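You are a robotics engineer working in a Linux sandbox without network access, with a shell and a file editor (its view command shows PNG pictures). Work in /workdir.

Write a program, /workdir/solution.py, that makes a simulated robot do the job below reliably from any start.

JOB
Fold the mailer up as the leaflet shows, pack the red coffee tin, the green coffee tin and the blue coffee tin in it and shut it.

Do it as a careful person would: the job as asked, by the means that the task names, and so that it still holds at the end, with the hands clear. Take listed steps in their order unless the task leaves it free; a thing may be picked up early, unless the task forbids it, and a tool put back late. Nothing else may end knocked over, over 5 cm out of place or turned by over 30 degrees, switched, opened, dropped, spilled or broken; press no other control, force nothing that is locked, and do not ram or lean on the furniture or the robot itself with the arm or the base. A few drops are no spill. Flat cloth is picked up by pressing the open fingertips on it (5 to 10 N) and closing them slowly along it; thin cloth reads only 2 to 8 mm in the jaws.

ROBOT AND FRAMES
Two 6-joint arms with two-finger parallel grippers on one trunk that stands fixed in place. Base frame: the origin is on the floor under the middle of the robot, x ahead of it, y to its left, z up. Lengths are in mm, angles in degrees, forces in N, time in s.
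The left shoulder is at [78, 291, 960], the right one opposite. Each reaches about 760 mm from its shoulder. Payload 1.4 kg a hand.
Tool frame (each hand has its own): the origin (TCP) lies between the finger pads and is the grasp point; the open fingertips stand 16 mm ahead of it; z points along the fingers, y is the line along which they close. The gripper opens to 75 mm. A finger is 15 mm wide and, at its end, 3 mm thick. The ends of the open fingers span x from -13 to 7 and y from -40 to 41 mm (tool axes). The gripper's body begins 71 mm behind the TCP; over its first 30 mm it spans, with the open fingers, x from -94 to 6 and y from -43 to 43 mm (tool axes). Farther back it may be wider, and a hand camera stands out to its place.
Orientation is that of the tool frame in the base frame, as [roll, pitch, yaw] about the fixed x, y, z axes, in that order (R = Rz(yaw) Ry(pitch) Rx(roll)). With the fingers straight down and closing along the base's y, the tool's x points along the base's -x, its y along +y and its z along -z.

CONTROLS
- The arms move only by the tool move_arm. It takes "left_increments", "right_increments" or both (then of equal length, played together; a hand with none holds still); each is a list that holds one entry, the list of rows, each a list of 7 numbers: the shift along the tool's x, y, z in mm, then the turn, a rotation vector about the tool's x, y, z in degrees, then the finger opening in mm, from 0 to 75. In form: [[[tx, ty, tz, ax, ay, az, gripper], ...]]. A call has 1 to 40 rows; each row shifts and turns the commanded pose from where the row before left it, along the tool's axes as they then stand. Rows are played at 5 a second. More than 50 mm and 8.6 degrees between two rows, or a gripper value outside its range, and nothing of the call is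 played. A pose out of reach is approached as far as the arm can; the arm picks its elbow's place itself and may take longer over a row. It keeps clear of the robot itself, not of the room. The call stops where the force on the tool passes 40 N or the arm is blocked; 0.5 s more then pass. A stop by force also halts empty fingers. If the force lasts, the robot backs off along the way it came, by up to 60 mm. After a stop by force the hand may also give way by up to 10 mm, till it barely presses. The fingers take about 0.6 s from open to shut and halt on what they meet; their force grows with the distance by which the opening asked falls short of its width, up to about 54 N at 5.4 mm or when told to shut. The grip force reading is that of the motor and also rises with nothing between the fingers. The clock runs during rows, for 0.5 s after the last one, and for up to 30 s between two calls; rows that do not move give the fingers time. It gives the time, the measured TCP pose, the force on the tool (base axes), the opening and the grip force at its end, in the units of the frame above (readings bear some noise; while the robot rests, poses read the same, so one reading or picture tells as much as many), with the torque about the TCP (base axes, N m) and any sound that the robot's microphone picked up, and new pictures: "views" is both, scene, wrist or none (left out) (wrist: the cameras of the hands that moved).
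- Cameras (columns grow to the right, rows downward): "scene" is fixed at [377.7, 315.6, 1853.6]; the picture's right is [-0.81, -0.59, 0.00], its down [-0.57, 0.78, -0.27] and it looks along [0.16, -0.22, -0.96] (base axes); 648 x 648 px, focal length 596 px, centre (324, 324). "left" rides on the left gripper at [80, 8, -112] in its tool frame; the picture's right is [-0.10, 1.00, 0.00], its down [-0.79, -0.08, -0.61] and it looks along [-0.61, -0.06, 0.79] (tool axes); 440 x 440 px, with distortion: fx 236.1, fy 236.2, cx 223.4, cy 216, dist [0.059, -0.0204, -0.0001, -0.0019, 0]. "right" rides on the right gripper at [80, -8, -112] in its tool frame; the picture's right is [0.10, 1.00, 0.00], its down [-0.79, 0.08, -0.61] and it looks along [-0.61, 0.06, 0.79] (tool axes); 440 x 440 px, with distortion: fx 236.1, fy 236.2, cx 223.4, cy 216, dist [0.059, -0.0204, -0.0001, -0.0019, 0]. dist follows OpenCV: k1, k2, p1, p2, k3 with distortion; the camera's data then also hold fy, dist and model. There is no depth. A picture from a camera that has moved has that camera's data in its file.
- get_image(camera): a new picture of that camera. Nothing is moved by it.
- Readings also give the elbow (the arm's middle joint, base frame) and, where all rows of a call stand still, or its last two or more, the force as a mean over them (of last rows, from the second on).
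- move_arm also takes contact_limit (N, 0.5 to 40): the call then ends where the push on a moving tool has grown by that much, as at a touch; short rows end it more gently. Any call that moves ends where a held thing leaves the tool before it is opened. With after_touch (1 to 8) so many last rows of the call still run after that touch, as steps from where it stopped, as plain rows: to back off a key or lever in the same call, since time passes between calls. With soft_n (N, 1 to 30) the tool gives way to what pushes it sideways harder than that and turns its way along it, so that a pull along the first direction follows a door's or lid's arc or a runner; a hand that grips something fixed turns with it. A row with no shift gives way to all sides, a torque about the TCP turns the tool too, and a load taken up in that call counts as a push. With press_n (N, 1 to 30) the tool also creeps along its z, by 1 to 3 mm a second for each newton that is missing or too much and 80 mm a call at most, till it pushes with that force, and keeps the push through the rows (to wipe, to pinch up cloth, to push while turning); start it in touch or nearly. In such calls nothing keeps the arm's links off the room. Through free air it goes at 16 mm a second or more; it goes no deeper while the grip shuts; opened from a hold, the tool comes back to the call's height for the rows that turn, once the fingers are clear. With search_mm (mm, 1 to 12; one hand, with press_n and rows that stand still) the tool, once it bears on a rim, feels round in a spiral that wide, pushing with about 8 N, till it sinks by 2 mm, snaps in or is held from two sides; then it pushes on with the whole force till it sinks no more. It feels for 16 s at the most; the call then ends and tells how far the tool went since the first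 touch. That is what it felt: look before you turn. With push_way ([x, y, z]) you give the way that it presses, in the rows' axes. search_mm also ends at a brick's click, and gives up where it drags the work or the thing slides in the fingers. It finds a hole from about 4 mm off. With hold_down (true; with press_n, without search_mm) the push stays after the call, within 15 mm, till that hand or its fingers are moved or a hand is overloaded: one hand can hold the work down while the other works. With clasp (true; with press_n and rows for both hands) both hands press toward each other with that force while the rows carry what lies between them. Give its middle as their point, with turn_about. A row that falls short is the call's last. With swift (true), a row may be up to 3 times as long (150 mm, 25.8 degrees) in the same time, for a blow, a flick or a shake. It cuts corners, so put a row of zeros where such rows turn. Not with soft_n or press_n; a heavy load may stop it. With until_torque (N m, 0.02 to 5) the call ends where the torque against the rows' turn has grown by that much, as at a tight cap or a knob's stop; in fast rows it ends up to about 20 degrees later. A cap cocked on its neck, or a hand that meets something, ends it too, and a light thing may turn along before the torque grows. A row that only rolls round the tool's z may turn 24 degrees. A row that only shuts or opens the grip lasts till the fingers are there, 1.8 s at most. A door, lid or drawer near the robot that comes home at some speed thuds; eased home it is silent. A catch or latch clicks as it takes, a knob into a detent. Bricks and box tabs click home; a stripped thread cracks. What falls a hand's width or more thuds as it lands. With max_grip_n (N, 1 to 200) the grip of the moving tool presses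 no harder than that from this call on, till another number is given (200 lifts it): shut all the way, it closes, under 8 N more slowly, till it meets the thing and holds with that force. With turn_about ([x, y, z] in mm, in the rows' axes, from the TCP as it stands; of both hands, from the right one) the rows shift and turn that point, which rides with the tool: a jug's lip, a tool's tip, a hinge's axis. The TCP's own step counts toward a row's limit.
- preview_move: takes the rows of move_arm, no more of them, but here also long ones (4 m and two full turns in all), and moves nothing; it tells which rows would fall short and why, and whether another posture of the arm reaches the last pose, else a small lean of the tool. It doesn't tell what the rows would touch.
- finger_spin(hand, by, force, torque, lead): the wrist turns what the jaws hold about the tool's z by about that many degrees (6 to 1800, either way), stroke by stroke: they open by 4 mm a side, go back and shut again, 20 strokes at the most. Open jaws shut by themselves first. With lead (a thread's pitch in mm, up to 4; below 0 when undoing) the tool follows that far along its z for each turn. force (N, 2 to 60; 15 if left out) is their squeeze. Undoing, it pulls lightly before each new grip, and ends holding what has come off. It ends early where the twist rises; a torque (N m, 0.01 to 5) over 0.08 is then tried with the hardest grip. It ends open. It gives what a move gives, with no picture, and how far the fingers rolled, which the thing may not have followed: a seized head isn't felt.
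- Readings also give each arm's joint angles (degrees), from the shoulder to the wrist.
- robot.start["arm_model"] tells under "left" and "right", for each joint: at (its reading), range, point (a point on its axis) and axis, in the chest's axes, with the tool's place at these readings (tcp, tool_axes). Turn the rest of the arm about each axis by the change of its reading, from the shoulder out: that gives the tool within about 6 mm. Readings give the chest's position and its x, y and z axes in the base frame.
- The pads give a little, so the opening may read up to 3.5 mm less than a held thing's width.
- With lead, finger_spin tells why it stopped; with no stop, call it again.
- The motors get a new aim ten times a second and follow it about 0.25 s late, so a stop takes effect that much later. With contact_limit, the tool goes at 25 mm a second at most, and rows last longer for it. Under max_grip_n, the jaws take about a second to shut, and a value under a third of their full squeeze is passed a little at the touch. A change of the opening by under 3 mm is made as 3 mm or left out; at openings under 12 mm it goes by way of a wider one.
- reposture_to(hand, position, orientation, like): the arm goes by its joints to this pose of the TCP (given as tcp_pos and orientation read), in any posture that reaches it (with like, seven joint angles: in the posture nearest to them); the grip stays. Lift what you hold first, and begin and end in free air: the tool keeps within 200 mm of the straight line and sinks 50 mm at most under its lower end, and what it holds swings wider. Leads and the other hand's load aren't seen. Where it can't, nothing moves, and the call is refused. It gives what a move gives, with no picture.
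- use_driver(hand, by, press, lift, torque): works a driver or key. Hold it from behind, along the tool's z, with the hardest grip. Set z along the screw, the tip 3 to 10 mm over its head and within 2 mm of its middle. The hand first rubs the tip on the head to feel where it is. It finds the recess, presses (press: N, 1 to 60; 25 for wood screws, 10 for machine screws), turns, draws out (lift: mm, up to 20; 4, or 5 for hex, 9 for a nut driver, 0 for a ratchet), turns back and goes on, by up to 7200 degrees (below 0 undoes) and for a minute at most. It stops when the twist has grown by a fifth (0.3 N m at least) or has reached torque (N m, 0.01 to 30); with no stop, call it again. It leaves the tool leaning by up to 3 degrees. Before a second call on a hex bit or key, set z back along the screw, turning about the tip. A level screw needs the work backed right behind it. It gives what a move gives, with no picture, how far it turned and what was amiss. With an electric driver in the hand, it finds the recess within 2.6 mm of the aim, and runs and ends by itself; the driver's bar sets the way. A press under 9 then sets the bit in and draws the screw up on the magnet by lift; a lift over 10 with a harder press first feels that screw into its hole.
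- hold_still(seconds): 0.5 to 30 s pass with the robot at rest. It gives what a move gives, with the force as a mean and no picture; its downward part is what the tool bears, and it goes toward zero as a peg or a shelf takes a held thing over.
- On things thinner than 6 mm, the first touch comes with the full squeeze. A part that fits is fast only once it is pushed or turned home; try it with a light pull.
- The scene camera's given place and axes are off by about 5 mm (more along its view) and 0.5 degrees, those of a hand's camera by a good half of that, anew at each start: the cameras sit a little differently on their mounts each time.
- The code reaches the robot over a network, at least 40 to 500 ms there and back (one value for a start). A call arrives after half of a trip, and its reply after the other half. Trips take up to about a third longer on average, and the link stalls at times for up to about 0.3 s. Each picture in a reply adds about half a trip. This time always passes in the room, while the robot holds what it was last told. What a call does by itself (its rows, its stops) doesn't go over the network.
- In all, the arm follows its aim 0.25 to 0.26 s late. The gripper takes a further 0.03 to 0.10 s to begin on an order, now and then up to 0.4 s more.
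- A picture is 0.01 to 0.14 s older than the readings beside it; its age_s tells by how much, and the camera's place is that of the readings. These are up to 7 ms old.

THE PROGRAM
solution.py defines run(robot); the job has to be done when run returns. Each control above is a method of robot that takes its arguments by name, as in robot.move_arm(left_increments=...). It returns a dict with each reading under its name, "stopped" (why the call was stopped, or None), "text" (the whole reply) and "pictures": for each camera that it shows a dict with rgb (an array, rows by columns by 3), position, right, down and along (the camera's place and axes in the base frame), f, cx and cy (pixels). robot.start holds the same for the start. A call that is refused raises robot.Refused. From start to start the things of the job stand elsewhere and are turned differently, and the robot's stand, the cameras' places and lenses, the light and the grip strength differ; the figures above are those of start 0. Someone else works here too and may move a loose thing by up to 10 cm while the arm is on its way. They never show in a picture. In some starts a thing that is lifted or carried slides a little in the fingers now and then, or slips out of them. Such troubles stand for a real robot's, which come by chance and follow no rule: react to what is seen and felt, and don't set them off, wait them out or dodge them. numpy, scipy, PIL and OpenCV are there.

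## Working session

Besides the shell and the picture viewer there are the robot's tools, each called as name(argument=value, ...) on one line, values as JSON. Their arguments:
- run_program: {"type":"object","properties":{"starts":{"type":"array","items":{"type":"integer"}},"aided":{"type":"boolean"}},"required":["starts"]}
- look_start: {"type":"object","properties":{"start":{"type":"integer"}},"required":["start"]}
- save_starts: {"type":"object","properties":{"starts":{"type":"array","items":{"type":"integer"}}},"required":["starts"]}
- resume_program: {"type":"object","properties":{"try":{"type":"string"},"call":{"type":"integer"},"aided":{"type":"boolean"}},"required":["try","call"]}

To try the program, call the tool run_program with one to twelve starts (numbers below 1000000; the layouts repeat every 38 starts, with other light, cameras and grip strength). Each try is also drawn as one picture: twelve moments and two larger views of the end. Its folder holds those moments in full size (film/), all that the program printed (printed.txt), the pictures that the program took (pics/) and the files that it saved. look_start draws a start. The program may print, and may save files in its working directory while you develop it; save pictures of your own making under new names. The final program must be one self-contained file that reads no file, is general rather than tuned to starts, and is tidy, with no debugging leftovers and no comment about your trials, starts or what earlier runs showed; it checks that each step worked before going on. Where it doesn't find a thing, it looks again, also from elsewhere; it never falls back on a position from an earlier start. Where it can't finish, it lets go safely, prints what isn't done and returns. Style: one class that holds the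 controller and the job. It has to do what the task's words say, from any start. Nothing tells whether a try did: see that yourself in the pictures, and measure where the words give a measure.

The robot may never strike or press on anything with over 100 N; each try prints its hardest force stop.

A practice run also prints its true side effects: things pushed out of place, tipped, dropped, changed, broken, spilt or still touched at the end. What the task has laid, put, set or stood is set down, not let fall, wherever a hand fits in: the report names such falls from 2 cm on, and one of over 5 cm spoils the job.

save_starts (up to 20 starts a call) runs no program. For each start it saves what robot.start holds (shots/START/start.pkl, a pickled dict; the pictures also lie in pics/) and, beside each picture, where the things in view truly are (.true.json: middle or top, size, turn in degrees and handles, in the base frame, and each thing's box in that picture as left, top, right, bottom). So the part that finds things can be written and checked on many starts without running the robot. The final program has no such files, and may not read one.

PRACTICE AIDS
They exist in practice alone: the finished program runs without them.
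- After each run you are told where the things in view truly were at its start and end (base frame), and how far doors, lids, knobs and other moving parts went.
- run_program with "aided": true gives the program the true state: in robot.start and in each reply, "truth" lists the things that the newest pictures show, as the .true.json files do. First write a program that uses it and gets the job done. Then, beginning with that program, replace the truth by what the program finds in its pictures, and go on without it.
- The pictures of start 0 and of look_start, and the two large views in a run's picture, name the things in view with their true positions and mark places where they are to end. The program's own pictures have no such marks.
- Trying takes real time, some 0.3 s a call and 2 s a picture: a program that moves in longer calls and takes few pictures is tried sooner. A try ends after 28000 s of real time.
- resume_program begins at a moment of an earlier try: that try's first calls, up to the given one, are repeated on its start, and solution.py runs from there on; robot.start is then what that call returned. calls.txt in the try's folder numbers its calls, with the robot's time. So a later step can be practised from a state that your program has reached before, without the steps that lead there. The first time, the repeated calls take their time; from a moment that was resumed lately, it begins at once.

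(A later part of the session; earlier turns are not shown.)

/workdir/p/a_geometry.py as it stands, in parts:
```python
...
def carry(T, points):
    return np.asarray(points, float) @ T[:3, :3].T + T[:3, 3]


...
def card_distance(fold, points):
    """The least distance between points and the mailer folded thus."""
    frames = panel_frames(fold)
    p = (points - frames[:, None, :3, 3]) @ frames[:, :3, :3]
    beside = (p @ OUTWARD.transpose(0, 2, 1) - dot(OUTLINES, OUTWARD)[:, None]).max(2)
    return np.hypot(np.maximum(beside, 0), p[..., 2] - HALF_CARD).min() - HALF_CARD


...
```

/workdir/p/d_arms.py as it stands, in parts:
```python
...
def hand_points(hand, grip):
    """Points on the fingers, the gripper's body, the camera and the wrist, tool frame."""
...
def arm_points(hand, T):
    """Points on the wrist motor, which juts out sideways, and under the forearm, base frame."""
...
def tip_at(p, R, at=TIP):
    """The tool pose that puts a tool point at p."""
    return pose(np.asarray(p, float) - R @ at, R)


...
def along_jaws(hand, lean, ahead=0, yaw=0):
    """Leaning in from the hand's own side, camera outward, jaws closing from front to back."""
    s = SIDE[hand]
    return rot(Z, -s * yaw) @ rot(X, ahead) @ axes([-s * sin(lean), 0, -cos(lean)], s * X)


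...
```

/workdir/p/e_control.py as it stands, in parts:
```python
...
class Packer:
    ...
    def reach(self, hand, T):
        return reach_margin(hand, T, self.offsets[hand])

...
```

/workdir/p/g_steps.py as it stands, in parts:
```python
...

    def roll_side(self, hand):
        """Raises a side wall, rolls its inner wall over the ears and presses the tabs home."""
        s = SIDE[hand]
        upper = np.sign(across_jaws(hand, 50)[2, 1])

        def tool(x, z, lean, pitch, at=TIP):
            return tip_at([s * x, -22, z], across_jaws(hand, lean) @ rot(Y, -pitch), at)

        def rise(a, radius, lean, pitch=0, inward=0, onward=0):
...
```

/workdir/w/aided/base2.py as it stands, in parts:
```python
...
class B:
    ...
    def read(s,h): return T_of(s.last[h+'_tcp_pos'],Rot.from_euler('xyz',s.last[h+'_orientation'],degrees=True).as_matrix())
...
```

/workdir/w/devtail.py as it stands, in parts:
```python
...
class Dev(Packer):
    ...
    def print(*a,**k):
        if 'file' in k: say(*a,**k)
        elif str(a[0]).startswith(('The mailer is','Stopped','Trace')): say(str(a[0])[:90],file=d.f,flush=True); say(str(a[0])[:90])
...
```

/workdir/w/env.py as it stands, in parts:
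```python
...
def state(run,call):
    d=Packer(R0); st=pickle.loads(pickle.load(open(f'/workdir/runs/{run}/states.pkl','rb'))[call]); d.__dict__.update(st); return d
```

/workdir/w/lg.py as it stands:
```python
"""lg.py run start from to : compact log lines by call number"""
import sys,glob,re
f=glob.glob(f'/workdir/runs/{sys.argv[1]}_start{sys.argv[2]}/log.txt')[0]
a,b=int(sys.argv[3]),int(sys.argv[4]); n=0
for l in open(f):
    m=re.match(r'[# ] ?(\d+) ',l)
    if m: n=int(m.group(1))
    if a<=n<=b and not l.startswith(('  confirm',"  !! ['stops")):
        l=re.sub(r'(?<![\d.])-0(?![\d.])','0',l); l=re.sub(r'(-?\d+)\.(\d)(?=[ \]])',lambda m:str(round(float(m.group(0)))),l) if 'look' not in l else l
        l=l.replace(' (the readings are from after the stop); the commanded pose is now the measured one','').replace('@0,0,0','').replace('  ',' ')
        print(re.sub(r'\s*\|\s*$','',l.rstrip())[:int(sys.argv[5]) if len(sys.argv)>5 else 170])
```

```bash
cd /workdir && python3 w/lg.py 053 2 128 205 170
```

```text
# 129 look t=398 [367 215 -79] moved [0.8 0.5 -0.6] agree 0.80/247 | L=1 WRONG LBE:5/0 cpu 4
== crease the back wall
 133 pin:5 r [143 -35 15] e [0 0 1] F [0 -1 2] w0
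 134 pin:6 r [143 -38 2] e [0 -3 -2] F [0 0 24] w0
 135 crease_back:8 l [-86 -24 77] e [2 6 3] F [0 2 2] w0 | L=11 LBE=-3 RBE=-3
 136 crease_back:9 l [-82 23 42] e [6 -4 7] F [-4 -2 12] w0 | BW=141 LBE=-10 RBE=-10
 137 crease_back:12 l [-81 17 37] e [7 -7 5] F [-2 5 15] w0 | BW=147 LBE=-23 RBE=-23
 138 crease_back:12 l [-80 11 30] e [8 -8 6] F [-4 7 26] w0 | BW=152 LBE=-37 RBE=-37
 139 crease_back:12 l [-80 8 22] e [8 -10 1] F [0 9 25] w0 | BW=161 LBE=-70 RBE=-70
 140 crease_back:13 l [-197 122 50] e [3 -2 0] F [3 -3 1] w0 | LBE=-35 RBE=-36
# 144 look t=452 [368 216 -79] moved [-0.4 1.3 -0.1] agree 0.74/261 | @0,-1,0 BW=94 L=2 cpu 3
== raise the front wall
 station [400 240 -75]
 147 drag:20 l [-145 -49 15] e [0 -4 1] F [0 1 1] w0 | @0,-1,0
 147 drag:20 r [141 -45 17] e [-4 0 3] F [1 0 2] w0 | @0,-1,0
 148 drag:21 l [-146 -49 2] e [-1 -4 -1] F [0 -2 12] w0 | @0,-1,0
 148 drag:21 r [144 -46 3] e [-1 -1 0] F [0 -1 12] w0 | @0,-1,0
 149 drag:24 l [-148 -48 2] e [2 -12 -1] F [3 -4 10] w0 | @0,2,0
 149 drag:24 r [144 -43 2] e [4 -13 0] F [-1 -6 15] w0 | @0,2,0
 150 drag:24 l [-160 -17 2] e [-6 11 -1] F [1 -5 10] w0 | @-12,34,1
 150 drag:24 r [120 8 4] e [-15 21 1] F [2 -2 1] w0 | @-12,34,1
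 151 drag:32 l [-159 -19 14] e [2 -2 -1] F [1 -1 -1] w0 | @-12,34,1
 151 drag:32 r [120 8 13] e [0 0 -2] F [-1 -1 -1] w0 | @-12,34,1
 152 drag:33 l [-158 -22 92] e [2 -5 -1] F [1 0 -2] w0 | @-12,34,1
 152 drag:33 r [121 8 94] e [1 1 1] F [-6 5 0] w0 | @-12,34,1
# 154 look t=486 [398 235 -78] moved [-0.4 9.3 -1.3] agree 0.64/195 | @1,0,-1 BW=90 WRONG BW:99/90 LBE:-41/-35 cpu 2
 158 pin:5 l [-54 19 14] e [1 -3 0] F [0 -1 1] w0 | @1,0,-1
 159 pin:6 l [-54 15 -1] e [1 -7 -4] F [1 0 24] w0 | @1,0,-1
 160 raise_front:12 r [75 -139 4] e [0 0 0] F [0 0 1] w0 | @1,0,-1
 161 raise_front:13 r [76 -126 4] e [1 0 0] F [2 -6 2] w0 | @1,0,-1
 162 raise_front:14 r [76 -113 28] e [1 5 2] F [-1 -4 -1] w0 | @1,0,0 FW=41
 163 raise_front:15 r [77 -30 42] e [2 4 2] F [0 -3 4] w0 | @1,3,2 FW=130
 164 raise_front:18 r [76 -23 34] e [2 4 2] F [2 -8 10] w0 | @1,3,2 FW=141 LFE=-13 RFE=-13
 165 raise_front:18 r [76 -17 26] e [1 5 1] F [1 -7 18] w0 | @1,3,2 FW=152 LFE=-44 RFE=-44
 166 raise_front:18 r [76 -13 18] e [1 6 0] F [0 -7 24] w0 | @1,3,2 FW=162 LFE=-79 RFE=-79
 167 raise_front:19 r [75 -101 114] e [0 0 -1] F [1 0 -1] w0 | @1,3,2 FW=91 LFE=-40 RFE=-40
# 171 look t=543 [401 235 -76] moved [0.5 3.2 2.0] agree 0.64/244 | @1,1,0 WRONG BW:98/89 LBE:-44/-35 cpu 4
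== fold the right back ear
 station [390 0 -100]
 174 slide:14 l [45 -69 46] e [0 -2 1] F [0 -2 2] w30 | @1,1,0
 175 slide:15 l [45 -68 45] e [0 -2 0] F [0 0 0] w3 | @1,-1,0 FW=89
 176 slide:16 l [231 -148 48] e [-7 0 3] F [-4 0 4] w3 | @216,-65,-24 BW=86 RBE=-60
 177 slide:18 l [237 -150 103] e [-1 -2 -2] F [-1 0 -1] w30 | @216,-65,-24
# 179 look t=576 [392 11 -99] moved [-11 -0.5 1.1] agree 0.67/203 | @2,1,-1 WRONG BW:97/86 LBE:-43/-35 RBE:-24/-60 cpu 3
 183 pin:5 l [-39 3 13] e [1 -2 -1] F [0 0 2] w0 | @2,1,-1
 184 pin:6 l [-39 0 2] e [1 -5 -1] F [-1 -1 25] w0 | @2,1,-1
 185 fold_ear:16 r [140 118 25] e [0 -2 1] F [1 -3 3] w0 | @2,1,-1 RBE=-63
 186 fold_ear:17 r [64 57 25] e [0 0 2] F [0 0 1] w0 | @2,1,-1 RBE=-60
 187 fold_ear:18 r [176 21 93] e [0 0 0] F [0 1 -2] w0 | @2,1,-1
# 191 look t=617 [392 11 -99] moved [0.7 0.7 0.0] agree 0.65/217 | @1,1,-1 WRONG BW:96/86 LBE:-43/-35 RBE:-23/-60 cpu 3
== fold the right back ear
 195 pin:5 l [-39 4 14] e [1 -1 0] F [-1 -3 2] w0 | @1,1,-1
 196 pin:6 l [-39 1 2] e [1 -4 -1] F [-2 -2 24] w0 | @2,1,-1
 197 fold_ear:16 r [140 117 27] e [0 -3 3] F [1 -2 2] w0 | @2,1,-1 RBE=-62
 198 fold_ear:17 r [64 57 25] e [0 -1 2] F [1 -3 0] w0 | @2,1,-1 RBE=-60
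 199 fold_ear:18 r [177 21 94] e [1 0 1] F [-2 0 -3] w0 | @2,1,-1
# 203 look t=658 [392 10 -99] moved [0.2 0.3 -0.0] agree 0.68/215 | @2,1,-1 WRONG BW:96/86 LBE:-43/-35 RBE:-22/-60 cpu 3
== fold the right back ear
```

```bash
cd /workdir && python3 w/lg.py 053 12 140 192 230; python3 w/lg.py 053 7 154 168 200
```

```text
 140 crease_back:9 l [-84 21 41] e [4 -6 6] F [-5 -3 14] w0 | BW=142 L=2 LBE=-10 RBE=-10
 141 crease_back:12 l [-84 15 35] e [4 -9 4] F [-4 4 17] w0 | BW=148 LBE=-25 RBE=-25
 142 crease_back:12 l [-84 10 27] e [4 -10 4] F [-5 7 28] w0 | BW=154 LBE=-43 RBE=-43
 143 crease_back:12 l [-84 8 20] e [4 -10 -1] F [4 6 26] w0 | BW=161 LBE=-69 RBE=-73
 144 crease_back:13 l [-202 125 49] e [-2 1 -1] F [1 -2 1] w0 | LBE=-35 RBE=-36
# 148 look t=454 [341 104 -74] moved [0.7 -14 5.3] agree 0.71/169 | BW=95 WRONG RBE:-31/-36 cpu 3
== raise the front wall
 station [430 150 -90]
 151 drag:20 l [-146 -45 12] e [-1 0 -2] F [0 0 1] w0
 151 drag:20 r [145 -44 15] e [0 1 1] F [1 -2 2] w0
 152 drag:21 l [-147 -45 2] e [-2 0 -1] F [3 0 17] w0
 152 drag:21 r [144 -45 3] e [-1 0 0] F [0 1 16] w0
 153 drag:24 l [-148 -47 2] e [2 -25 -1] F [7 -10 31] w0
 153 drag:24 r [145 -46 4] e [6 -10 1] F [2 -5 14] w0
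 154 drag:32 l [-150 -47 13] e [-2 0 -2] F [0 0 -2] w0
 154 drag:32 r [145 -46 14] e [0 0 -1] F [-1 0 0] w0
 155 drag:33 l [-149 -47 92] e [-1 0 -2] F [-1 1 -2] w0
 155 drag:33 r [145 -46 93] e [0 0 0] F [0 0 -2] w0
# 157 look t=485 [342 103 -74] moved [4.4 -16 2.6] agree 0.67/162 | @-1,0,0 WRONG RBE:-31/-36 cpu 2
 station [430 150 -90]
 160 drag:20 l [-147 -45 13] e [-2 0 -1] F [0 0 1] w0 | @-1,0,0
 160 drag:20 r [144 -45 15] e [-1 0 1] F [-1 1 2] w0 | @-1,0,0
 161 drag:21 l [-148 -45 2] e [-3 0 -1] F [3 -2 18] w0 | @-1,0,0
 161 drag:21 r [144 -45 3] e [-1 0 0] F [-1 0 17] w0 | @-1,0,0
 162 drag:24 l [-149 -47 2] e [1 -25 -1] F [7 -11 31] w0 | @-1,0,0
 162 drag:24 r [145 -46 4] e [6 -11 0] F [2 -6 17] w0 | @-1,0,0
 163 drag:24 l [-143 47 10] e [13 45 7] F [0 -1 1] w0 | @-17,34,-1 BW=91
 163 drag:24 r [110 2 5] e [-23 28 2] F [-1 2 1] w0 | @-17,34,-1
 164 drag:32 l [-145 45 13] e [-2 -1 -2] F [0 -2 1] w0 | @-17,34,-1 BW=85
 164 drag:32 r [110 3 13] e [-1 0 -2] F [0 0 -1] w0 | @-17,34,-1
 165 drag:33 l [-145 47 91] e [-2 0 -2] F [0 -1 -2] w0 | @-17,34,-1
 165 drag:33 r [110 3 90] e [0 0 -3] F [1 0 -1] w0 | @-17,34,-1
# 167 look t=518 [370 129 -75] moved [-11 0.8 3.9] agree 0.77/318 | @0,0,1 WRONG RBE:-21/-36 cpu 2
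 station [430 150 -90]
 170 drag:20 l [-148 -44 14] e [-3 1 0] F [0 -1 1] w0 | @0,0,1
 170 drag:20 r [144 0 14] e [-1 0 0] F [0 0 2] w0 | @0,0,1
 171 drag:21 l [-147 -45 3] e [-2 0 0] F [0 -1 13] w0 | @0,0,1
 171 drag:21 r [143 0 3] e [-2 0 0] F [-1 1 16] w0 | @0,0,1
 172 drag:24 l [-150 -41 3] e [-2 -21 0] F [2 -3 14] w0 | @-1,3,0
 172 drag:24 r [144 1 3] e [0 -6 0] F [1 -6 14] w0 | @-1,3,0
 173 drag:24 l [-139 53 3] e [13 47 0] F [1 -1 2] w0 | @-1,40,-7
 173 drag:24 r [139 21 4] e [-2 7 0] F [2 -5 10] w0 | @-1,40,-7
 174 drag:32 l [-141 53 12] e [-2 0 -3] F [0 0 0] w0 | @-3,42,-8,tilt1 LBE=-33
 174 drag:32 r [139 21 12] e [0 1 -3] F [0 0 0] w0 | @-3,42,-8,tilt1
 175 drag:33 l [-140 53 90] e [-1 1 -3] F [0 0 -2] w0 | @-3,42,-8,tilt1
 175 drag:33 r [138 20 90] e [-1 0 -3] F [0 0 -1] w0 | @-3,42,-8,tilt1
# 177 look t=552 [410 142 -84] moved [-1.1 10 -1.1] agree 0.76/347 | @-1,0,0,tilt1 BW=79 L=-2 cpu 2
 !! check: out of reach
 178 travel:2 r [151 -80 119] e [0 0 0] F [0 1 1] w0 | @-1,0,0,tilt1
 !! ['right hand out of reach, approached as far as the arm can: row 23 (row 23: the arm would meet the other arm; short by 11 mm and 2 degrees)']
 179 let_go:11 l [-1 -197 295] e [-2 1 -3] F [1 1 1] w0 | @-1,0,0,tilt1
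# 183 look t=568 [410 142 -84] moved [0.4 0.1 0.2] agree 0.78/359 | @-1,0,0,tilt1 cpu 2
== raise the front wall
 !! check: out of reach
 184 travel:2 r [151 -81 119] e [0 0 0] F [1 -2 0] w0 | @-1,0,0,tilt1
 !! ['right hand out of reach, approached as far as the arm can: row 23 (row 23: the arm would meet the other arm; short by 10 mm and 2 degrees)']
 185 let_go:11 l [2 -199 300] e [1 0 0] F [1 2 1] w0 | @-1,0,0,tilt1
# 189 look t=585 [410 142 -84] moved [0.1 0.0 0.0] agree 0.77/355 | @-1,0,0,tilt1 cpu 2
== raise the front wall
 !! check: out of reach
 190 travel:2 r [151 -82 120] e [0 0 0] F [0 -1 1] w0 | @-1,0,0,tilt1
 !! ['right hand out of reach, approached as far as the arm can: row 23 (row 23: the arm would meet the other arm; short by 11 mm and 2 degrees)']
 191 let_go:11 l [1 -200 300] e [1 0 -1] F [0 0 -1] w0 | @-1,0,0,tilt1
# 156 look t=489 [391 145 -82] moved [-0.5 0.2 0.1] agree 0.65/261 | @1,-1,0 L=2 WRONG BW:95/161 cpu 3
== raise the front wall
 !! check: stopped in row 4 (left hand): the arm was blocked (forearm on something outside); the commanded pose is now the measured one
 160 pin:5 l [-54 16 62] e [0 0 0] F [0 0 -1] w0 | @1,-1,0
 161 let_go:11 l [-92 -5 129] e [-2 0 -1] F [0 1 -2] w0 | @1,-1,0
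 162 let_go:11 r [77 -142 183] e [0 0 -2] F [0 0 0] w0 | @1,-1,0
# 166 look t=519 [391 145 -82] moved [0.1 -0.1 0.1] agree 0.72/276 | @1,-1,0 WRONG L:-5/2 cpu 2
== raise the front wall
```

```bash
cd /workdir && cat w/env.py w/ov.py; cat > /tmp/t.py <<'E'
exec(open('w/env.py').read())
s=state('053_start7',156)
for bw in (88,92,95,99):
  s.fold['back']=bw
  for lean,ah in ((27,16),(27,22),(35,16),(40,16),(45,12),(45,16)):
    R=along_jaws('left',lean,ah); o=[]
    for p in [(-55,-5,110),(-55,16,62),(-55,20,40),(-55,22,3)]:
        T=tip_at(p,R); pts=hand_points('left',0); pts=pts[pts[:,2]<-20]
        a=card_distance(s.fold,carry(T,pts)); b=card_distance(s.fold,carry(inv(s.place),arm_points('left',s.place@T)))
        o.append(f'{a:.0f}/{b:.0f}/r{s.reach("left",s.place@T):.0f}')
    print(bw,lean,ah,*o)
E
python3 /tmp/t.py; python3 w/ov.py 053_start2 179
```

```text
import glob,pickle,sys
exec(''.join(open(f).read() for f in sorted(glob.glob('/workdir/p/[a-g]_*.py'))))
np.set_printoptions(formatter={'float':lambda x:f'{x:.0f}'},linewidth=200)
class R0:
    start=pickle.load(open('/workdir/shots/0/start.pkl','rb'))
def state(run,call):
    d=Packer(R0); st=pickle.loads(pickle.load(open(f'/workdir/runs/{run}/states.pkl','rb'))[call]); d.__dict__.update(st); return d
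"""ov.py run call [key=angle..] : overlay of the state at a look on its picture"""
exec(open('/workdir/w/env.py').read())
import json,os
from PIL import Image
def load(run,call):
    fs=sorted(glob.glob(f'/workdir/runs/{run}/pics/*_scene.png')); 
    return fs
def pic(f):
    j=json.load(open(f[:-4]+'.json')); p=dict(rgb=np.array(Image.open(f).convert('RGB')),f=j.get('f') or j['focal_px'],cx=j.get('cx',324),cy=j.get('cy',324)); return with_layers(p)
def overlay(p,d,k=3):
    view=inv(d.place)@d.camera; v=support(p,view,d.fold); e=visible_edges(d.fold,view[:3,3]); px=project(p,view,e.at+e.lift)
    c=px.mean(0).astype(int); x0,y0=np.clip(c-115,0,648-230); im=cv2.resize(p['rgb'][y0:y0+230,x0:x0+230],None,fx=k,fy=k,interpolation=cv2.INTER_CUBIC); im=np.clip((im.astype(float)-20)*1.7,0,255).astype(np.uint8); raw=im.copy()
    for q,i in zip(px,e.index): cv2.circle(im,tuple(((q-[x0,y0]+.5)*k).astype(int).tolist()),1,(0,0,255) if np.isnan(v[i]) else (0,255,0) if v[i]>0 else (255,0,0),-1)
    return np.hstack([raw,im])
if __name__=='__main__':
    run,call=sys.argv[1],int(sys.argv[2]); d=state(run,call); f=sys.argv[3] if len(sys.argv)>3 else None
    f=f'/workdir/runs/{run}/pics/{f}_scene.png' if f else load(run,call)[-1]
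    Image.fromarray(overlay(pic(f),d)).save('/workdir/w/m.png')
88 27 16 51/66/r124 29/25/r122 25/19/r120 23/17/r117
88 27 22 60/83/r105 37/44/r103 33/39/r102 23/36/r99
88 35 16 45/63/r116 24/25/r115 20/19/r114 17/9/r111
88 40 16 41/62/r112 19/30/r112 15/25/r111 13/4/r109
88 45 12 33/55/r121 9/26/r123 5/20/r122 4/-0/r121
88 45 16 37/65/r109 14/34/r111 10/27/r110 3/3/r109
92 27 16 40/54/r124 20/10/r122 17/3/r120 17/3/r117
92 27 22 48/69/r105 28/28/r103 25/23/r102 23/23/r99
92 35 16 34/52/r116 13/10/r115 11/6/r114 11/3/r111
92 40 16 30/52/r112 9/15/r112 6/10/r111 6/4/r109
92 45 12 22/46/r121 -1/22/r123 0/16/r122 4/1/r121
92 45 16 26/54/r109 5/24/r111 2/19/r110 3/-0/r109
95 27 16 30/48/r124 12/-1/r122 10/1/r120 12/-1/r117
95 27 22 39/61/r105 21/16/r103 19/11/r102 21/13/r99
95 35 16 25/47/r116 5/3/r115 4/1/r114 6/2/r111
95 40 16 22/48/r112 1/8/r112 -0/5/r111 2/-1/r109
95 45 12 13/43/r121 -1/23/r123 -0/18/r122 -1/1/r121
95 45 16 18/49/r109 -0/23/r111 1/16/r110 3/-1/r109
99 27 16 17/43/r124 1/6/r122 1/1/r120 5/-0/r117
99 27 22 25/53/r105 11/0/r103 11/-0/r102 15/-1/r99
99 35 16 15/45/r116 -1/11/r115 -1/5/r114 -1/-1/r111
99 40 16 11/47/r112 -1/14/r112 -1/8/r111 0/1/r109
99 45 12 2/43/r121 -1/23/r123 -1/21/r122 -1/1/r121
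99 45 16 7/47/r109 1/26/r111 1/20/r110 -1/1/r109
```

View /workdir/w/m.png

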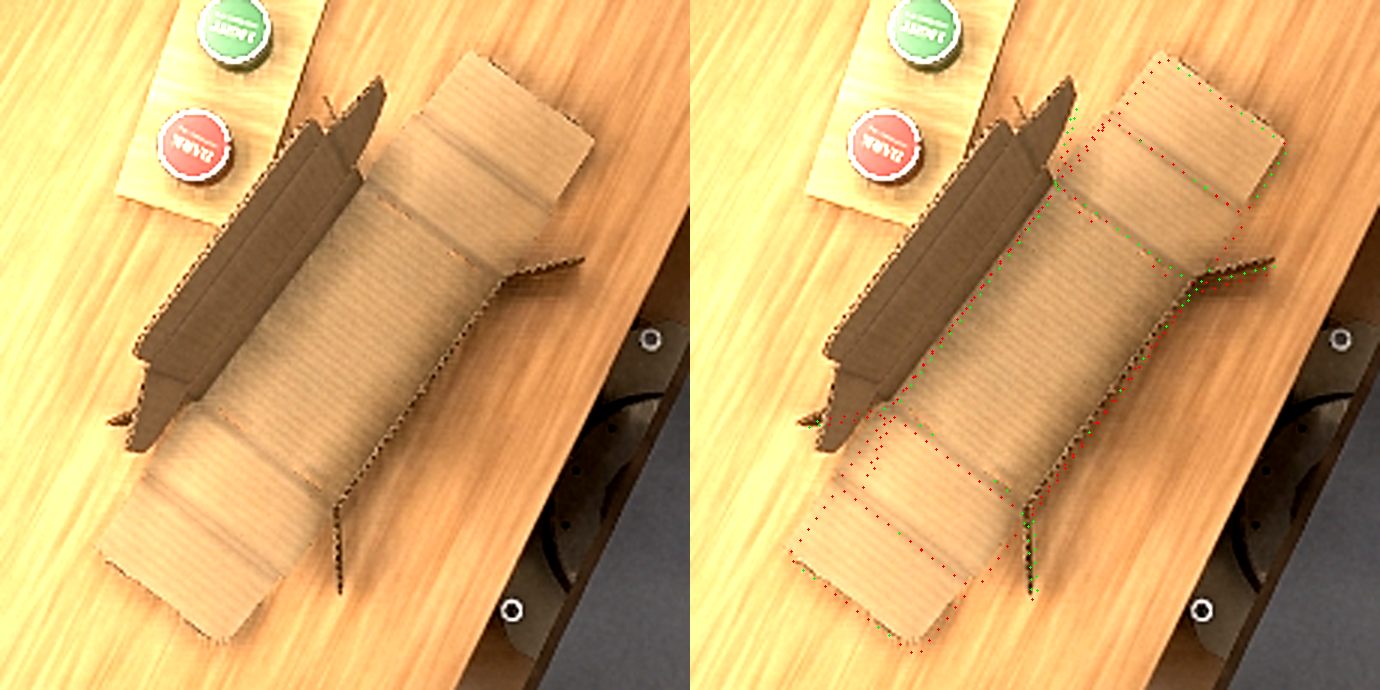

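```bash
cd /workdir && python3 w/lg.py 053 13 318 352 150 | grep -v " pin:5"; python3 w/lg.py 053 13 392 462 150 | grep -v " pin:5"
```

```text
 318 pack:25 r [206 -24 102] e [2 -2 0] F [0 -1 0] w68 | @-2,3,-1
# 320 look t=942 [394 69 -76] moved [-0.2 1.5 -0.5] agree 0.76/185 | @-1,1,0 cpu 1
#  tins {} {'red': array([-62, -16]), 'blue': array([-4.4, 4]), 'green': array([53, -16])} [(array([-62, -13, 21]), 0), (array([52, -13, 21]), 0), (ar
== fold the left wing
 325 pin:6 r [51 -16 40] e [-2 0 -1] F [-3 2 22] w0 | @-1,1,0
 326 fold_wing:22 l [-127 70 132] e [0 -1 0] F [0 -1 0] w50 | @-1,1,0
 327 fold_wing:23 l [-128 72 131] e [-1 1 -1] F [0 0 0] w2 | @-1,1,0 BW=90 FW=89 LWG=0
 328 fold_wing:24 l [-108 43 134] e [-1 1 1] F [-2 1 0] w2 | @-1,1,0 LWG=69
 329 fold_wing:25 l [-53 73 134] e [3 6 6] F [-2 -3 0] w31 | @-1,1,0 BW=87 L=-8 LWG=172
 330 fold_wing:27 l [-102 -28 154] e [0 2 -1] F [1 1 0] w31 | @-1,1,0 BW=89 L=-1 LWG=92
# 335 look t=993 [394 68 -75] moved [0.0 -1.0 0.5] agree 0.70/188 | @-1,2,-1 WRONG LWG:76/92 cpu 1
== fold the left wing
 340 pin:6 r [54 -14 40] e [-1 0 -1] F [-2 3 19] w0 | @-1,2,-1
 341 fold_wing:22 l [-109 41 132] e [-1 -1 -1] F [-1 -1 0] w50 | @-1,2,-1
 342 fold_wing:23 l [-110 41 133] e [-2 0 0] F [0 0 0] w2 | @-1,2,-1 LWG=71
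 343 fold_wing:24 l [-110 41 133] e [-2 0 0] F [1 0 0] w2 | @-1,2,-1
 344 fold_wing:25 l [-53 72 137] e [2 5 9] F [-2 -3 0] w31 | @-1,2,-1 L=-7 LWG=172
 345 fold_wing:27 l [-102 -30 154] e [1 0 0] F [2 2 0] w31 | @-1,2,-1 LWG=96
# 350 look t=1042 [394 68 -75] moved [0.1 0.1 -0.2] agree 0.75/187 | @-2,2,-1 WRONG LWG:77/96 cpu 1
== fold the left wing
# 395 look t=1190 [396 67 -76] moved [0.5 0.6 -0.4] agree 0.79/186 | @-2,1,-1 cpu 1
== fold the right wing
 400 pin:6 l [-60 -17 41] e [1 -2 0] F [4 4 17] w0 | @-2,1,-1
 401 fold_wing:22 r [127 69 129] e [0 -1 -3] F [0 3 0] w50 | @-2,1,-1
 402 fold_wing:23 r [127 71 131] e [0 1 -1] F [0 0 0] w2 | @-2,1,-1
 403 fold_wing:24 r [107 42 134] e [0 0 1] F [1 2 0] w2 | @-1,1,-1 RWG=68
 404 fold_wing:25 r [53 74 137] e [-3 7 9] F [2 -4 1] w30 | @-2,1,-1 BW=87 L=-8 RWG=172
 405 fold_wing:27 r [101 -30 153] e [-1 0 -2] F [-1 3 0] w30 | @-2,1,-1 BW=89 RWG=91
# 410 look t=1241 [395 67 -77] moved [-0.0 -0.8 -0.3] agree 0.71/165 | @-2,2,0 WRONG RWG:140/91 L:-2/-8 cpu 1
== fold the tuck flap
 station [390 60 -80]
 413 slide:14 l [45 -68 48] e [0 -1 3] F [-1 0 2] w30 | @-2,2,0
 414 slide:15 l [45 -67 47] e [0 0 2] F [1 0 1] w3 | @-1,0,0
 415 slide:16 l [47 -73 47] e [0 2 2] F [-1 1 1] w3 | @2,-4,-2
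 416 slide:18 l [46 -75 105] e [-1 1 0] F [0 0 -2] w30 | @2,-4,-2
# 418 look t=1265 [391 63 -78] moved [-2.4 1.6 1.8] agree 0.65/166 | @-2,0,-1 WRONG RWG:140/91 cpu 1
 423 pin:6 l [-63 -17 42] e [0 -1 1] F [2 3 17] w0 | @-2,0,-1
 424 fold_tuck:11 r [61 70 221] e [-1 1 -1] F [0 -6 -2] w50 | @-2,0,-1
 425 fold_tuck:12 r [61 71 221] e [-2 2 0] F [0 0 0] w2 | @-2,0,-1 L=0
 426 fold_tuck:13 r [60 74 192] e [-2 -2 4] F [3 -4 4] w2 | @-1,1,-1 BW=86 L=-9 TF=98
 427 fold_tuck:15 r [59 36 211] e [-3 0 2] F [-1 0 0] w2 | @-1,1,-1 BW=90 L=4 TF=51
 428 fold_tuck:16 r [105 12 226] e [-2 2 -1] F [-1 2 -2] w36 | @-1,1,-1 L=1 TF=49
# 432 look t=1309 [391 63 -79] moved [-0.3 -0.1 -0.3] agree 0.88/163 | @-1,1,-1 WRONG RWG:140/91 cpu 1
== shut the lid
 station [380 40 -80]
 435 slide:14 l [42 -68 47] e [-3 -1 2] F [-1 0 0] w30 | @-1,1,-1
 436 slide:15 l [43 -67 47] e [-2 -1 2] F [0 0 1] w3 | @-2,-1,-1
 437 slide:16 l [59 -81 47] e [-5 2 2] F [-2 0 2] w3 | @15,-14,-2
 438 slide:18 l [60 -83 104] e [-3 0 -1] F [-1 0 -2] w30 | @15,-14,-2
# 440 look t=1335 [381 44 -79] moved [-3.9 1.2 1.1] agree 0.78/172 | @-1,0,-1 WRONG RWG:140/91 cpu 1
 445 pin:6 l [-65 -13 42] e [0 -1 1] F [2 3 17] w0 | @-1,0,-1
 446 shut_lid:22 r [35 44 238] e [0 0 1] F [3 -4 -2] w36 | @-2,1,-1
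 447 shut_lid:23 r [36 -10 157] e [2 -6 1] F [2 -5 6] w42 | @-2,1,-1 L=21 TF=115
 450 shut_lid:27 r [34 -30 122] e [-1 4 1] F [1 -2 2] w41 | @-2,13,2 L=44 TF=112
 451 shut_lid:27 r [33 -42 91] e [-2 5 4] F [0 -1 3] w41 | @-2,13,2 L=59
 452 shut_lid:27 r [33 -41 77] e [-2 8 10] F [0 -1 4] w41 | @-2,15,2 L=64 TF=114
 453 shut_lid:28 r [30 -5 107] e [-4 20 13] F [2 -1 15] w75 | @-2,15,2 TF=103
 454 shut_lid:29 r [26 8 95] e [-9 37 25] F [3 -1 23] w75 | @-2,15,2
 455 shut_lid:30 r [25 8 93] e [-10 37 24] F [1 -1 30] w75 | @-2,15,2
 456 shut_lid:31 r [154 -43 185] e [-1 1 0] F [-1 2 0] w75 | @3,-5,-1 L=39 TF=68
# 462 look t=1401 [371 28 -81] moved [14 -12 -1.7] agree 0.43/89 0.43/90 0.40/69 | @-12,8,1 WRONG RWG:140/91 L:124/39 TF:90/68 cpu 6
The mailer is folded, packed and shut.
# end 462 shut the lid
```

```bash
cd /workdir && python3 w/lg.py 053 5 352 420 190 | grep -v " pin:5"; python3 w/lg.py 053 0 400 425 150 | grep -v " pin:5"
```

```text
# 353 look t=1097 [381 47 -94] moved [-0.6 -0.0 -0.0] agree 0.50/170 0.50/178 0.52/179 | @2,1,0 L=-1 WRONG LWG:104/92 RWG:106/92 cpu 5
== fold the tuck flap
 station [390 60 -80]
 356 slide:14 l [45 -67 43] e [0 -1 -2] F [0 -1 0] w30 | @2,1,0
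 357 slide:15 l [46 -67 42] e [1 0 -3] F [0 0 0] w3 | @2,1,0
 358 slide:16 l [49 -47 42] e [3 -2 -3] F [-1 -1 0] w3 | @-10,8,13
 359 slide:18 l [47 -47 100] e [1 -2 -5] F [0 0 -1] w30 | @-10,8,13
# 361 look t=1121 [390 58 -81] moved [2.1 -0.6 -0.7] agree 0.54/199 | @2,0,0 WRONG LWG:104/92 RWG:106/92 cpu 1
 !! check: out of reach
 362 travel:2 r [332 49 270] e [0 0 0] F [1 2 1] w50 | @2,0,0
 !! ['right hand out of reach, approached as far as the arm can: row 15 (row 15: joint 4 at its end (1 is at the shoulder); short by 18 mm and 5 degrees)']
 363 let_go:11 l [-430 -94 297] e [0 1 -2] F [0 1 -1] w30 | @2,0,0
 364 let_go:11 r [322 14 343] e [-2 -3 -2] F [1 5 3] w50 | @2,0,0
# 368 look t=1136 [390 58 -81] moved [-0.0 0.1 -0.0] agree 0.63/221 | @2,0,0 WRONG LWG:101/92 RWG:100/92 TF:8/0 cpu 1
== fold the tuck flap
 373 pin:6 l [-67 -9 40] e [-3 0 -1] F [2 3 16] w0 | @2,0,0
 374 fold_tuck:11 r [61 72 221] e [-1 -1 0] F [0 2 1] w50 | @2,0,0
 375 fold_tuck:12 r [61 71 223] e [0 -2 2] F [0 0 1] w2 | @2,0,0 TF=6
 376 fold_tuck:13 r [60 75 191] e [-2 -1 3] F [3 -6 4] w2 | @1,1,1 BW=84 L=-9 TF=99
 377 fold_tuck:15 r [60 35 211] e [-2 0 3] F [1 0 0] w2 | @1,1,1 BW=90 L=3 TF=52
 378 fold_tuck:16 r [107 9 226] e [0 -1 0] F [-1 3 -1] w36 | @1,1,1 L=1 TF=50
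# 382 look t=1182 [391 59 -80] moved [-0.7 1.7 1.2] agree 0.70/168 | @2,0,0 WRONG LWG:101/92 RWG:100/92 cpu 1
== shut the lid
 387 pin:6 l [-68 -10 40] e [-3 0 -1] F [3 4 16] w0 | @2,0,0
 388 shut_lid:22 r [34 43 237] e [-1 0 0] F [3 -6 -2] w36 | @2,0,0
 389 shut_lid:23 r [37 0 155] e [2 4 0] F [1 -3 3] w42 | @2,0,0 L=13 TF=126
 392 shut_lid:27 r [33 -21 127] e [-2 14 6] F [0 1 2] w42 | @2,0,0 L=29 TF=133
 393 shut_lid:27 r [33 -37 97] e [-2 10 10] F [-2 0 3] w41 | @2,0,0 L=48
 394 shut_lid:27 r [34 -41 77] e [-2 8 10] F [1 -3 4] w41 | @2,0,0 L=59
 395 shut_lid:28 r [36 -27 92] e [1 -2 -2] F [0 1 2] w75 | @4,-5,-1 L=73 TF=101
 396 shut_lid:29 r [36 -33 67] e [1 -3 -3] F [1 -1 3] w75 | @4,-5,-1 L=89 TF=91
 397 shut_lid:30 r [38 -36 64] e [3 -6 -5] F [-1 2 11] w75 | @4,-5,-1 L=91 TF=89
 398 shut_lid:31 r [155 -43 184] e [0 1 -1] F [0 0 -1] w75 | @4,-5,-1
# 400 look t=1243 [387 55 -81] moved [2.8 -5.3 -1.4] agree 0.69/191 | @1,0,0 WRONG LWG:101/92 RWG:100/92 L:85/91 cpu 2
== shut the lid
 405 pin:6 l [-53 12 63] e [12 21 22] F [-1 0 26] w0 | @17,22,-4
 406 shut_lid:22 r [35 44 237] e [0 1 0] F [-3 5 1] w36 | @17,22,-4
 407 shut_lid:23 r [37 3 153] e [2 7 -2] F [2 -1 0] w42 | @17,22,-4
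 410 shut_lid:27 r [38 -28 121] e [3 6 0] F [-1 3 0] w42 | @16,21,-4
 411 shut_lid:27 r [36 -42 90] e [2 4 3] F [0 0 2] w42 | @16,21,-4
 412 shut_lid:27 r [36 -45 69] e [1 3 2] F [0 1 1] w42 | @16,21,-4
 413 shut_lid:28 r [42 -38 87] e [7 -13 -6] F [2 -2 0] w74 | @17,16,-5
 414 shut_lid:29 r [43 -40 64] e [8 -11 -6] F [2 -1 1] w74 | @17,16,-5
 415 shut_lid:30 r [42 -41 63] e [8 -12 -6] F [1 -1 14] w74 | @17,16,-5
 416 shut_lid:31 r [155 -43 184] e [0 1 -1] F [-1 0 0] w74 | @17,16,-5
# 418 look t=1305 [405 42 -86] moved [16 16 -4.7] agree 0.64/188 | @1,-1,0 WRONG LWG:101/92 RWG:100/92 L:81/91 TF:94/89 cpu 2
== shut the lid
 400 fold_tuck:15 r [63 34 210] e [0 -1 1] F [-1 1 0] w2 | @0,-1,1 BW=90 L=3 TF=52
 401 fold_tuck:16 r [108 10 227] e [1 1 0] F [0 2 -1] w36 | @0,-1,1 L=1 TF=49
# 405 look t=1196 [382 60 -80] moved [-1.0 -0.1 1.2] agree 0.87/190 | @1,-1,0 WRONG LWG:81/87 cpu 1
== shut the lid
 410 pin:6 l [-63 -13 41] e [-2 -1 0] F [2 2 17] w0 | @1,-1,0
 411 shut_lid:22 r [36 42 236] e [1 -1 0] F [3 -6 -3] w36 | @1,-1,0
 412 shut_lid:23 r [38 0 156] e [3 4 0] F [0 -1 5] w41 | @1,-2,0 L=12 TF=125
 415 shut_lid:27 r [35 -22 126] e [0 12 6] F [-1 2 3] w42 | @1,-2,0 L=29 TF=132
 416 shut_lid:27 r [35 -38 96] e [0 8 9] F [1 -1 4] w42 | @1,-2,0 L=48
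 417 shut_lid:27 r [35 -43 76] e [0 6 9] F [0 0 3] w42 | @1,-1,0 L=59 LWG=88
 418 shut_lid:28 r [37 -27 92] e [2 -2 -2] F [1 0 3] w75 | @3,-6,-2 L=72 TF=101
 419 shut_lid:29 r [38 -34 66] e [3 -5 -4] F [0 1 3] w75 | @5,-8,-2 L=89 TF=91
 420 shut_lid:30 r [40 -37 62] e [5 -7 -7] F [-1 2 11] w75 | @5,-8,-2 L=91 TF=89
 421 shut_lid:31 r [155 -44 183] e [0 0 -2] F [-2 3 0] w75 | @5,-8,-2
# 423 look t=1254 [375 55 -82] moved [3.8 -8.2 -2.1] agree 0.63/172 | @1,0,0 WRONG LWG:81/89 cpu 2
The mailer is folded, packed and shut.
# end 423 shut the lid
```

```bash
cd /workdir && python3 w/lg.py 053 7 256 356 135 | grep -v " pin:5" | sed 's/roll_side/rs/'
```

```text
# 259 look t=845 [382 169 -85] moved [0.1 0.3 -0.0] agree 0.58/275 | @1,0,0 WRONG L:-5/0 cpu 3
== lock the right side
 264 pin:6 l [-51 4 2] e [-2 -2 -1] F [0 0 22] w0 | @1,0,0
 265 rs:41 r [251 -21 5] e [3 2 1] F [0 0 1] w0 | @1,0,0
 266 rs:42 r [236 -21 6] e [-1 1 2] F [4 0 1] w0 | @1,0,0
 267 rs:43 r [212 -19 58] e [-1 3 1] F [-1 5 -4] w0 | @1,0,0 RIW=30 ROW=16 RWT=8
 268 rs:45 r [111 -23 98] e [-1 -1 2] F [1 0 0] w0 | @-3,-1,0 RIW=28 ROW=78
 269 rs:50 r [88 -22 80] e [-1 0 8] F [2 -1 9] w33 | @-3,-1,0 RFE=90 RIW=53 ROW=90 RWT=20
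 270 rs:51 r [88 -21 66] e [-1 1 6] F [1 0 7] w31 | @-3,-1,0 RIW=98 RWT=22
 271 rs:52 r [81 -19 31] e [-4 3 4] F [-2 2 2] w24 | @-3,-1,0 RIW=137 RWT=19
 272 rs:53 r [99 -18 29] e [-6 3 0] F [-1 1 -3] w12 | @-3,-1,0 RIW=129 RWT=44
 273 rs:56 r [103 -20 30] e [-2 2 0] F [2 -3 -1] w8 | @-2,-1,-1 RIW=123 RWT=56
 274 rs:57 r [104 -19 30] e [-1 3 0] F [1 -2 -2] w9 | @-2,-1,-1
 275 rs:60 r [103 -20 27] e [-2 2 -2] F [-1 0 18] w9 | @-2,-1,-1 RIW=120 RWT=60
 276 rs:60 r [105 -21 23] e [0 1 -6] F [-3 1 20] w9 | @-2,-1,-1
 277 rs:61 r [104 -19 26] e [-2 3 0] F [3 -4 1] w9 | @-2,-1,-1
 278 rs:66 r [67 -24 60] e [5 -2 -5] F [-1 2 -1] w53 | @-2,-1,-1 RIW=83 ROW=76 RWT=37
 279 rs:50 r [91 -24 64] e [7 -2 -8] F [-1 0 2] w38 | @-2,-1,-1 RIW=92 RWT=29
 281 go:35 r [91 -24 62] e [2 -2 1] F [5 -1 10] w32 | @-3,0,-1 RIW=115 ROW=81 RWT=8
 281 rs:51 r [91 -24 62] e [2 -2 1] F [5 -1 10] w32 | @-3,0,-1
 282 rs:52 r [79 -21 45] e [-5 1 18] F [5 -5 28] w27 | @-5,1,-1 RIW=140 ROW=88 RWG=9 RWT=-5
 283 rs:53 r [94 -19 43] e [-11 2 14] F [1 -4 22] w25 | @-5,1,-1 BW=90 RIW=144 RWG=15
 285 go:35 r [101 -19 35] e [-4 3 6] F [0 -1 8] w9 | @-5,2,-1 RIW=123 ROW=90 RWG=2 RWT=55
 285 rs:56 r [101 -19 35] e [-4 3 6] F [0 -1 8] w9 | @-5,2,-1
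 286 rs:57 r [101 -18 35] e [-4 3 6] F [0 -1 8] w9 | @-5,2,-1 RIW=122 RWT=57
 287 rs:60 r [101 -19 27] e [-4 2 -3] F [-2 -1 20] w9 | @-5,2,-1 RIW=119 RWT=60
 288 rs:60 r [102 -20 22] e [-3 1 -8] F [-2 1 20] w9 | @-5,2,-1
 289 rs:61 r [101 -19 24] e [-4 3 -1] F [3 -2 0] w9 | @-4,2,-1
 290 rs:66 r [65 -25 59] e [4 -3 -6] F [-2 3 -2] w53 | @-4,2,-1 RIW=86 ROW=76 RWT=34
 291 rs:50 r [88 -25 64] e [4 -3 -9] F [0 -2 2] w38 | @-4,2,-1 RIW=88
 292 rs:51 r [91 -27 63] e [1 -5 2] F [5 -2 12] w32 | @-5,2,-1 RIW=110 ROW=80 RWT=13
 293 rs:52 r [78 -20 29] e [-6 2 2] F [2 -1 1] w24 | @-7,4,-1 FW=91 RIW=120 ROW=89 RWT=39
 294 rs:53 r [105 -22 28] e [0 0 -2] F [-1 1 -1] w8 | @0,2,-1 RIW=124 RWT=55
 295 rs:57 r [105 -22 27] e [0 -1 -2] F [-1 0 -1] w8 | @0,2,-1,tilt1 RIW=122 RWT=58
 296 rs:60 r [106 -24 24] e [2 -2 -6] F [0 0 19] w8 | @1,1,0
 297 rs:60 r [108 -25 22] e [3 -4 -8] F [-2 1 24] w8 | @1,1,0 RIW=120 RWT=60
 298 rs:61 r [105 -24 25] e [0 -2 -1] F [1 0 3] w8 | @1,1,0
 299 rs:66 r [67 -25 56] e [6 -3 -8] F [0 2 0] w51 | @0,1,-1 RIW=88 ROW=79 RWT=34
 300 rs:67 r [91 -23 47] e [5 -1 -5] F [0 1 -2] w75 | @0,1,-1 RFE=88 RIW=85 ROW=64
 301 rs:69 r [138 -69 140] e [0 -2 -2] F [-2 2 0] w75 | @0,1,-1
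# 307 look t=974 [383 170 -86] moved [-1.2 0.7 -0.8] agree 0.67/278 0.68/278 0.68/278 0.67/278 | @1,0,0 WRONG ROW:52/64 RWT:47/33 RIW:6
== square the back wall
 312 pin:6 l [-50 3 2] e [0 -2 0] F [0 0 20] w0 | @1,0,0
 313 square_wall:10 r [204 0 110] e [-1 0 0] F [1 4 -1] w0 | @1,0,0 BW=92
# 317 look t=1025 [383 170 -86] moved [0.1 0.1 -0.1] agree 0.66/261 | @1,0,0 WRONG RWT:47/33 RIW:67/85 L:-5/0 cpu 2
== square the front wall
 322 pin:6 l [-53 4 2] e [-2 -1 0] F [0 0 20] w0 | @1,0,0
 323 square_wall:10 r [50 -96 99] e [0 -1 -1] F [-1 1 -2] w0 | @1,0,0
# 327 look t=1063 [383 170 -86] moved [0.1 0.2 0.0] agree 0.70/264 | @1,0,0 WRONG RWT:47/33 RIW:67/85 RFE:94/88 L:-5/0 cpu 2
== lock the right side
 332 pin:6 l [-52 2 1] e [-2 -3 -2] F [0 -1 21] w0 | @1,0,0
 333 rs:39 r [94 -22 69] e [4 0 -6] F [5 -2 0] w75 | @1,0,0 RIW=86 ROW=84
 334 rs:50 r [94 -27 63] e [4 -5 -10] F [-1 1 4] w34 | @0,-1,0 RIW=98 ROW=81 RWT=27
 336 go:35 r [92 -27 59] e [2 -5 -2] F [5 -1 11] w30 | @-1,0,-1 RIW=113 ROW=85 RWT=20
 336 rs:51 r [92 -27 59] e [2 -5 -2] F [5 -1 11] w30 | @-1,0,-1
 337 rs:52 r [81 -22 43] e [-3 0 16] F [4 -5 27] w27 | @-4,2,0 RIW=143 ROW=89 RWT=-4
 338 rs:53 r [96 -20 41] e [-9 1 12] F [2 -5 19] w23 | @-4,2,0 BW=90 RIW=145 RWT=0
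 339 rs:56 r [102 -21 37] e [-3 1 8] F [1 -2 11] w9 | @-4,2,0 RFE=90 RIW=123 RWG=7 RWT=55
 340 rs:57 r [102 -21 37] e [-3 1 7] F [2 -3 11] w9 | @-4,2,0 RIW=122 RWT=57
 341 rs:60 r [103 -20 26] e [-2 1 -4] F [-2 1 19] w9 | @-4,2,0 RIW=119 RWT=60
 342 rs:60 r [103 -21 21] e [-2 0 -9] F [-2 1 19] w9 | @-4,2,0
 343 rs:61 r [102 -20 24] e [-3 2 -2] F [-2 3 0] w9 | @-4,2,0
 344 rs:66 r [64 -23 58] e [3 -2 -6] F [-2 2 -2] w53 | @-4,2,0 RIW=87 ROW=76 RWT=34
 345 rs:50 r [88 -25 63] e [5 -3 -9] F [0 0 1] w37 | @-4,2,0 RIW=89 ROW=79
 347 go:35 r [85 -21 67] e [-4 1 6] F [3 -1 8] w32 | @-18,8,-2 RIW=107 ROW=75 RWT=12
 347 rs:51 r [85 -21 67] e [-4 1 6] F [3 -1 8] w32 | @-18,8,-2
 !! check: stopped in row 8 (right hand): the force on the tool passed its limit at 40 N
 348 rs:52 r [47 -3 65] e [0 0 0] F [0 1 3] w24 | @-49,23,0 BW=92 FW=86 RBE=97 RFE=88 RIW=124 ROW=80 RWT=-4
 349 let_go:11 l [-76 -2 97] e [1 0 0] F [1 0 -2] w0 | @-49,23,0 L=-2 RBE=95
 350 let_go:11 r [96 -42 117] e [6 -6 -7] F [-4 3 0] w25 | @-53,17,-3 RIW=87 ROW=52 RWT=4
# 354 look t=1141 [395 225 -89] moved [-54 16 -3.5] agree 0.60/255 0.73/303 0.71/302 0.52/233 | @1,1,1 WRONG RWT:45/4 RIW:103/87 RFE:10
== lock the left side
 station [410 20 -85]
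```

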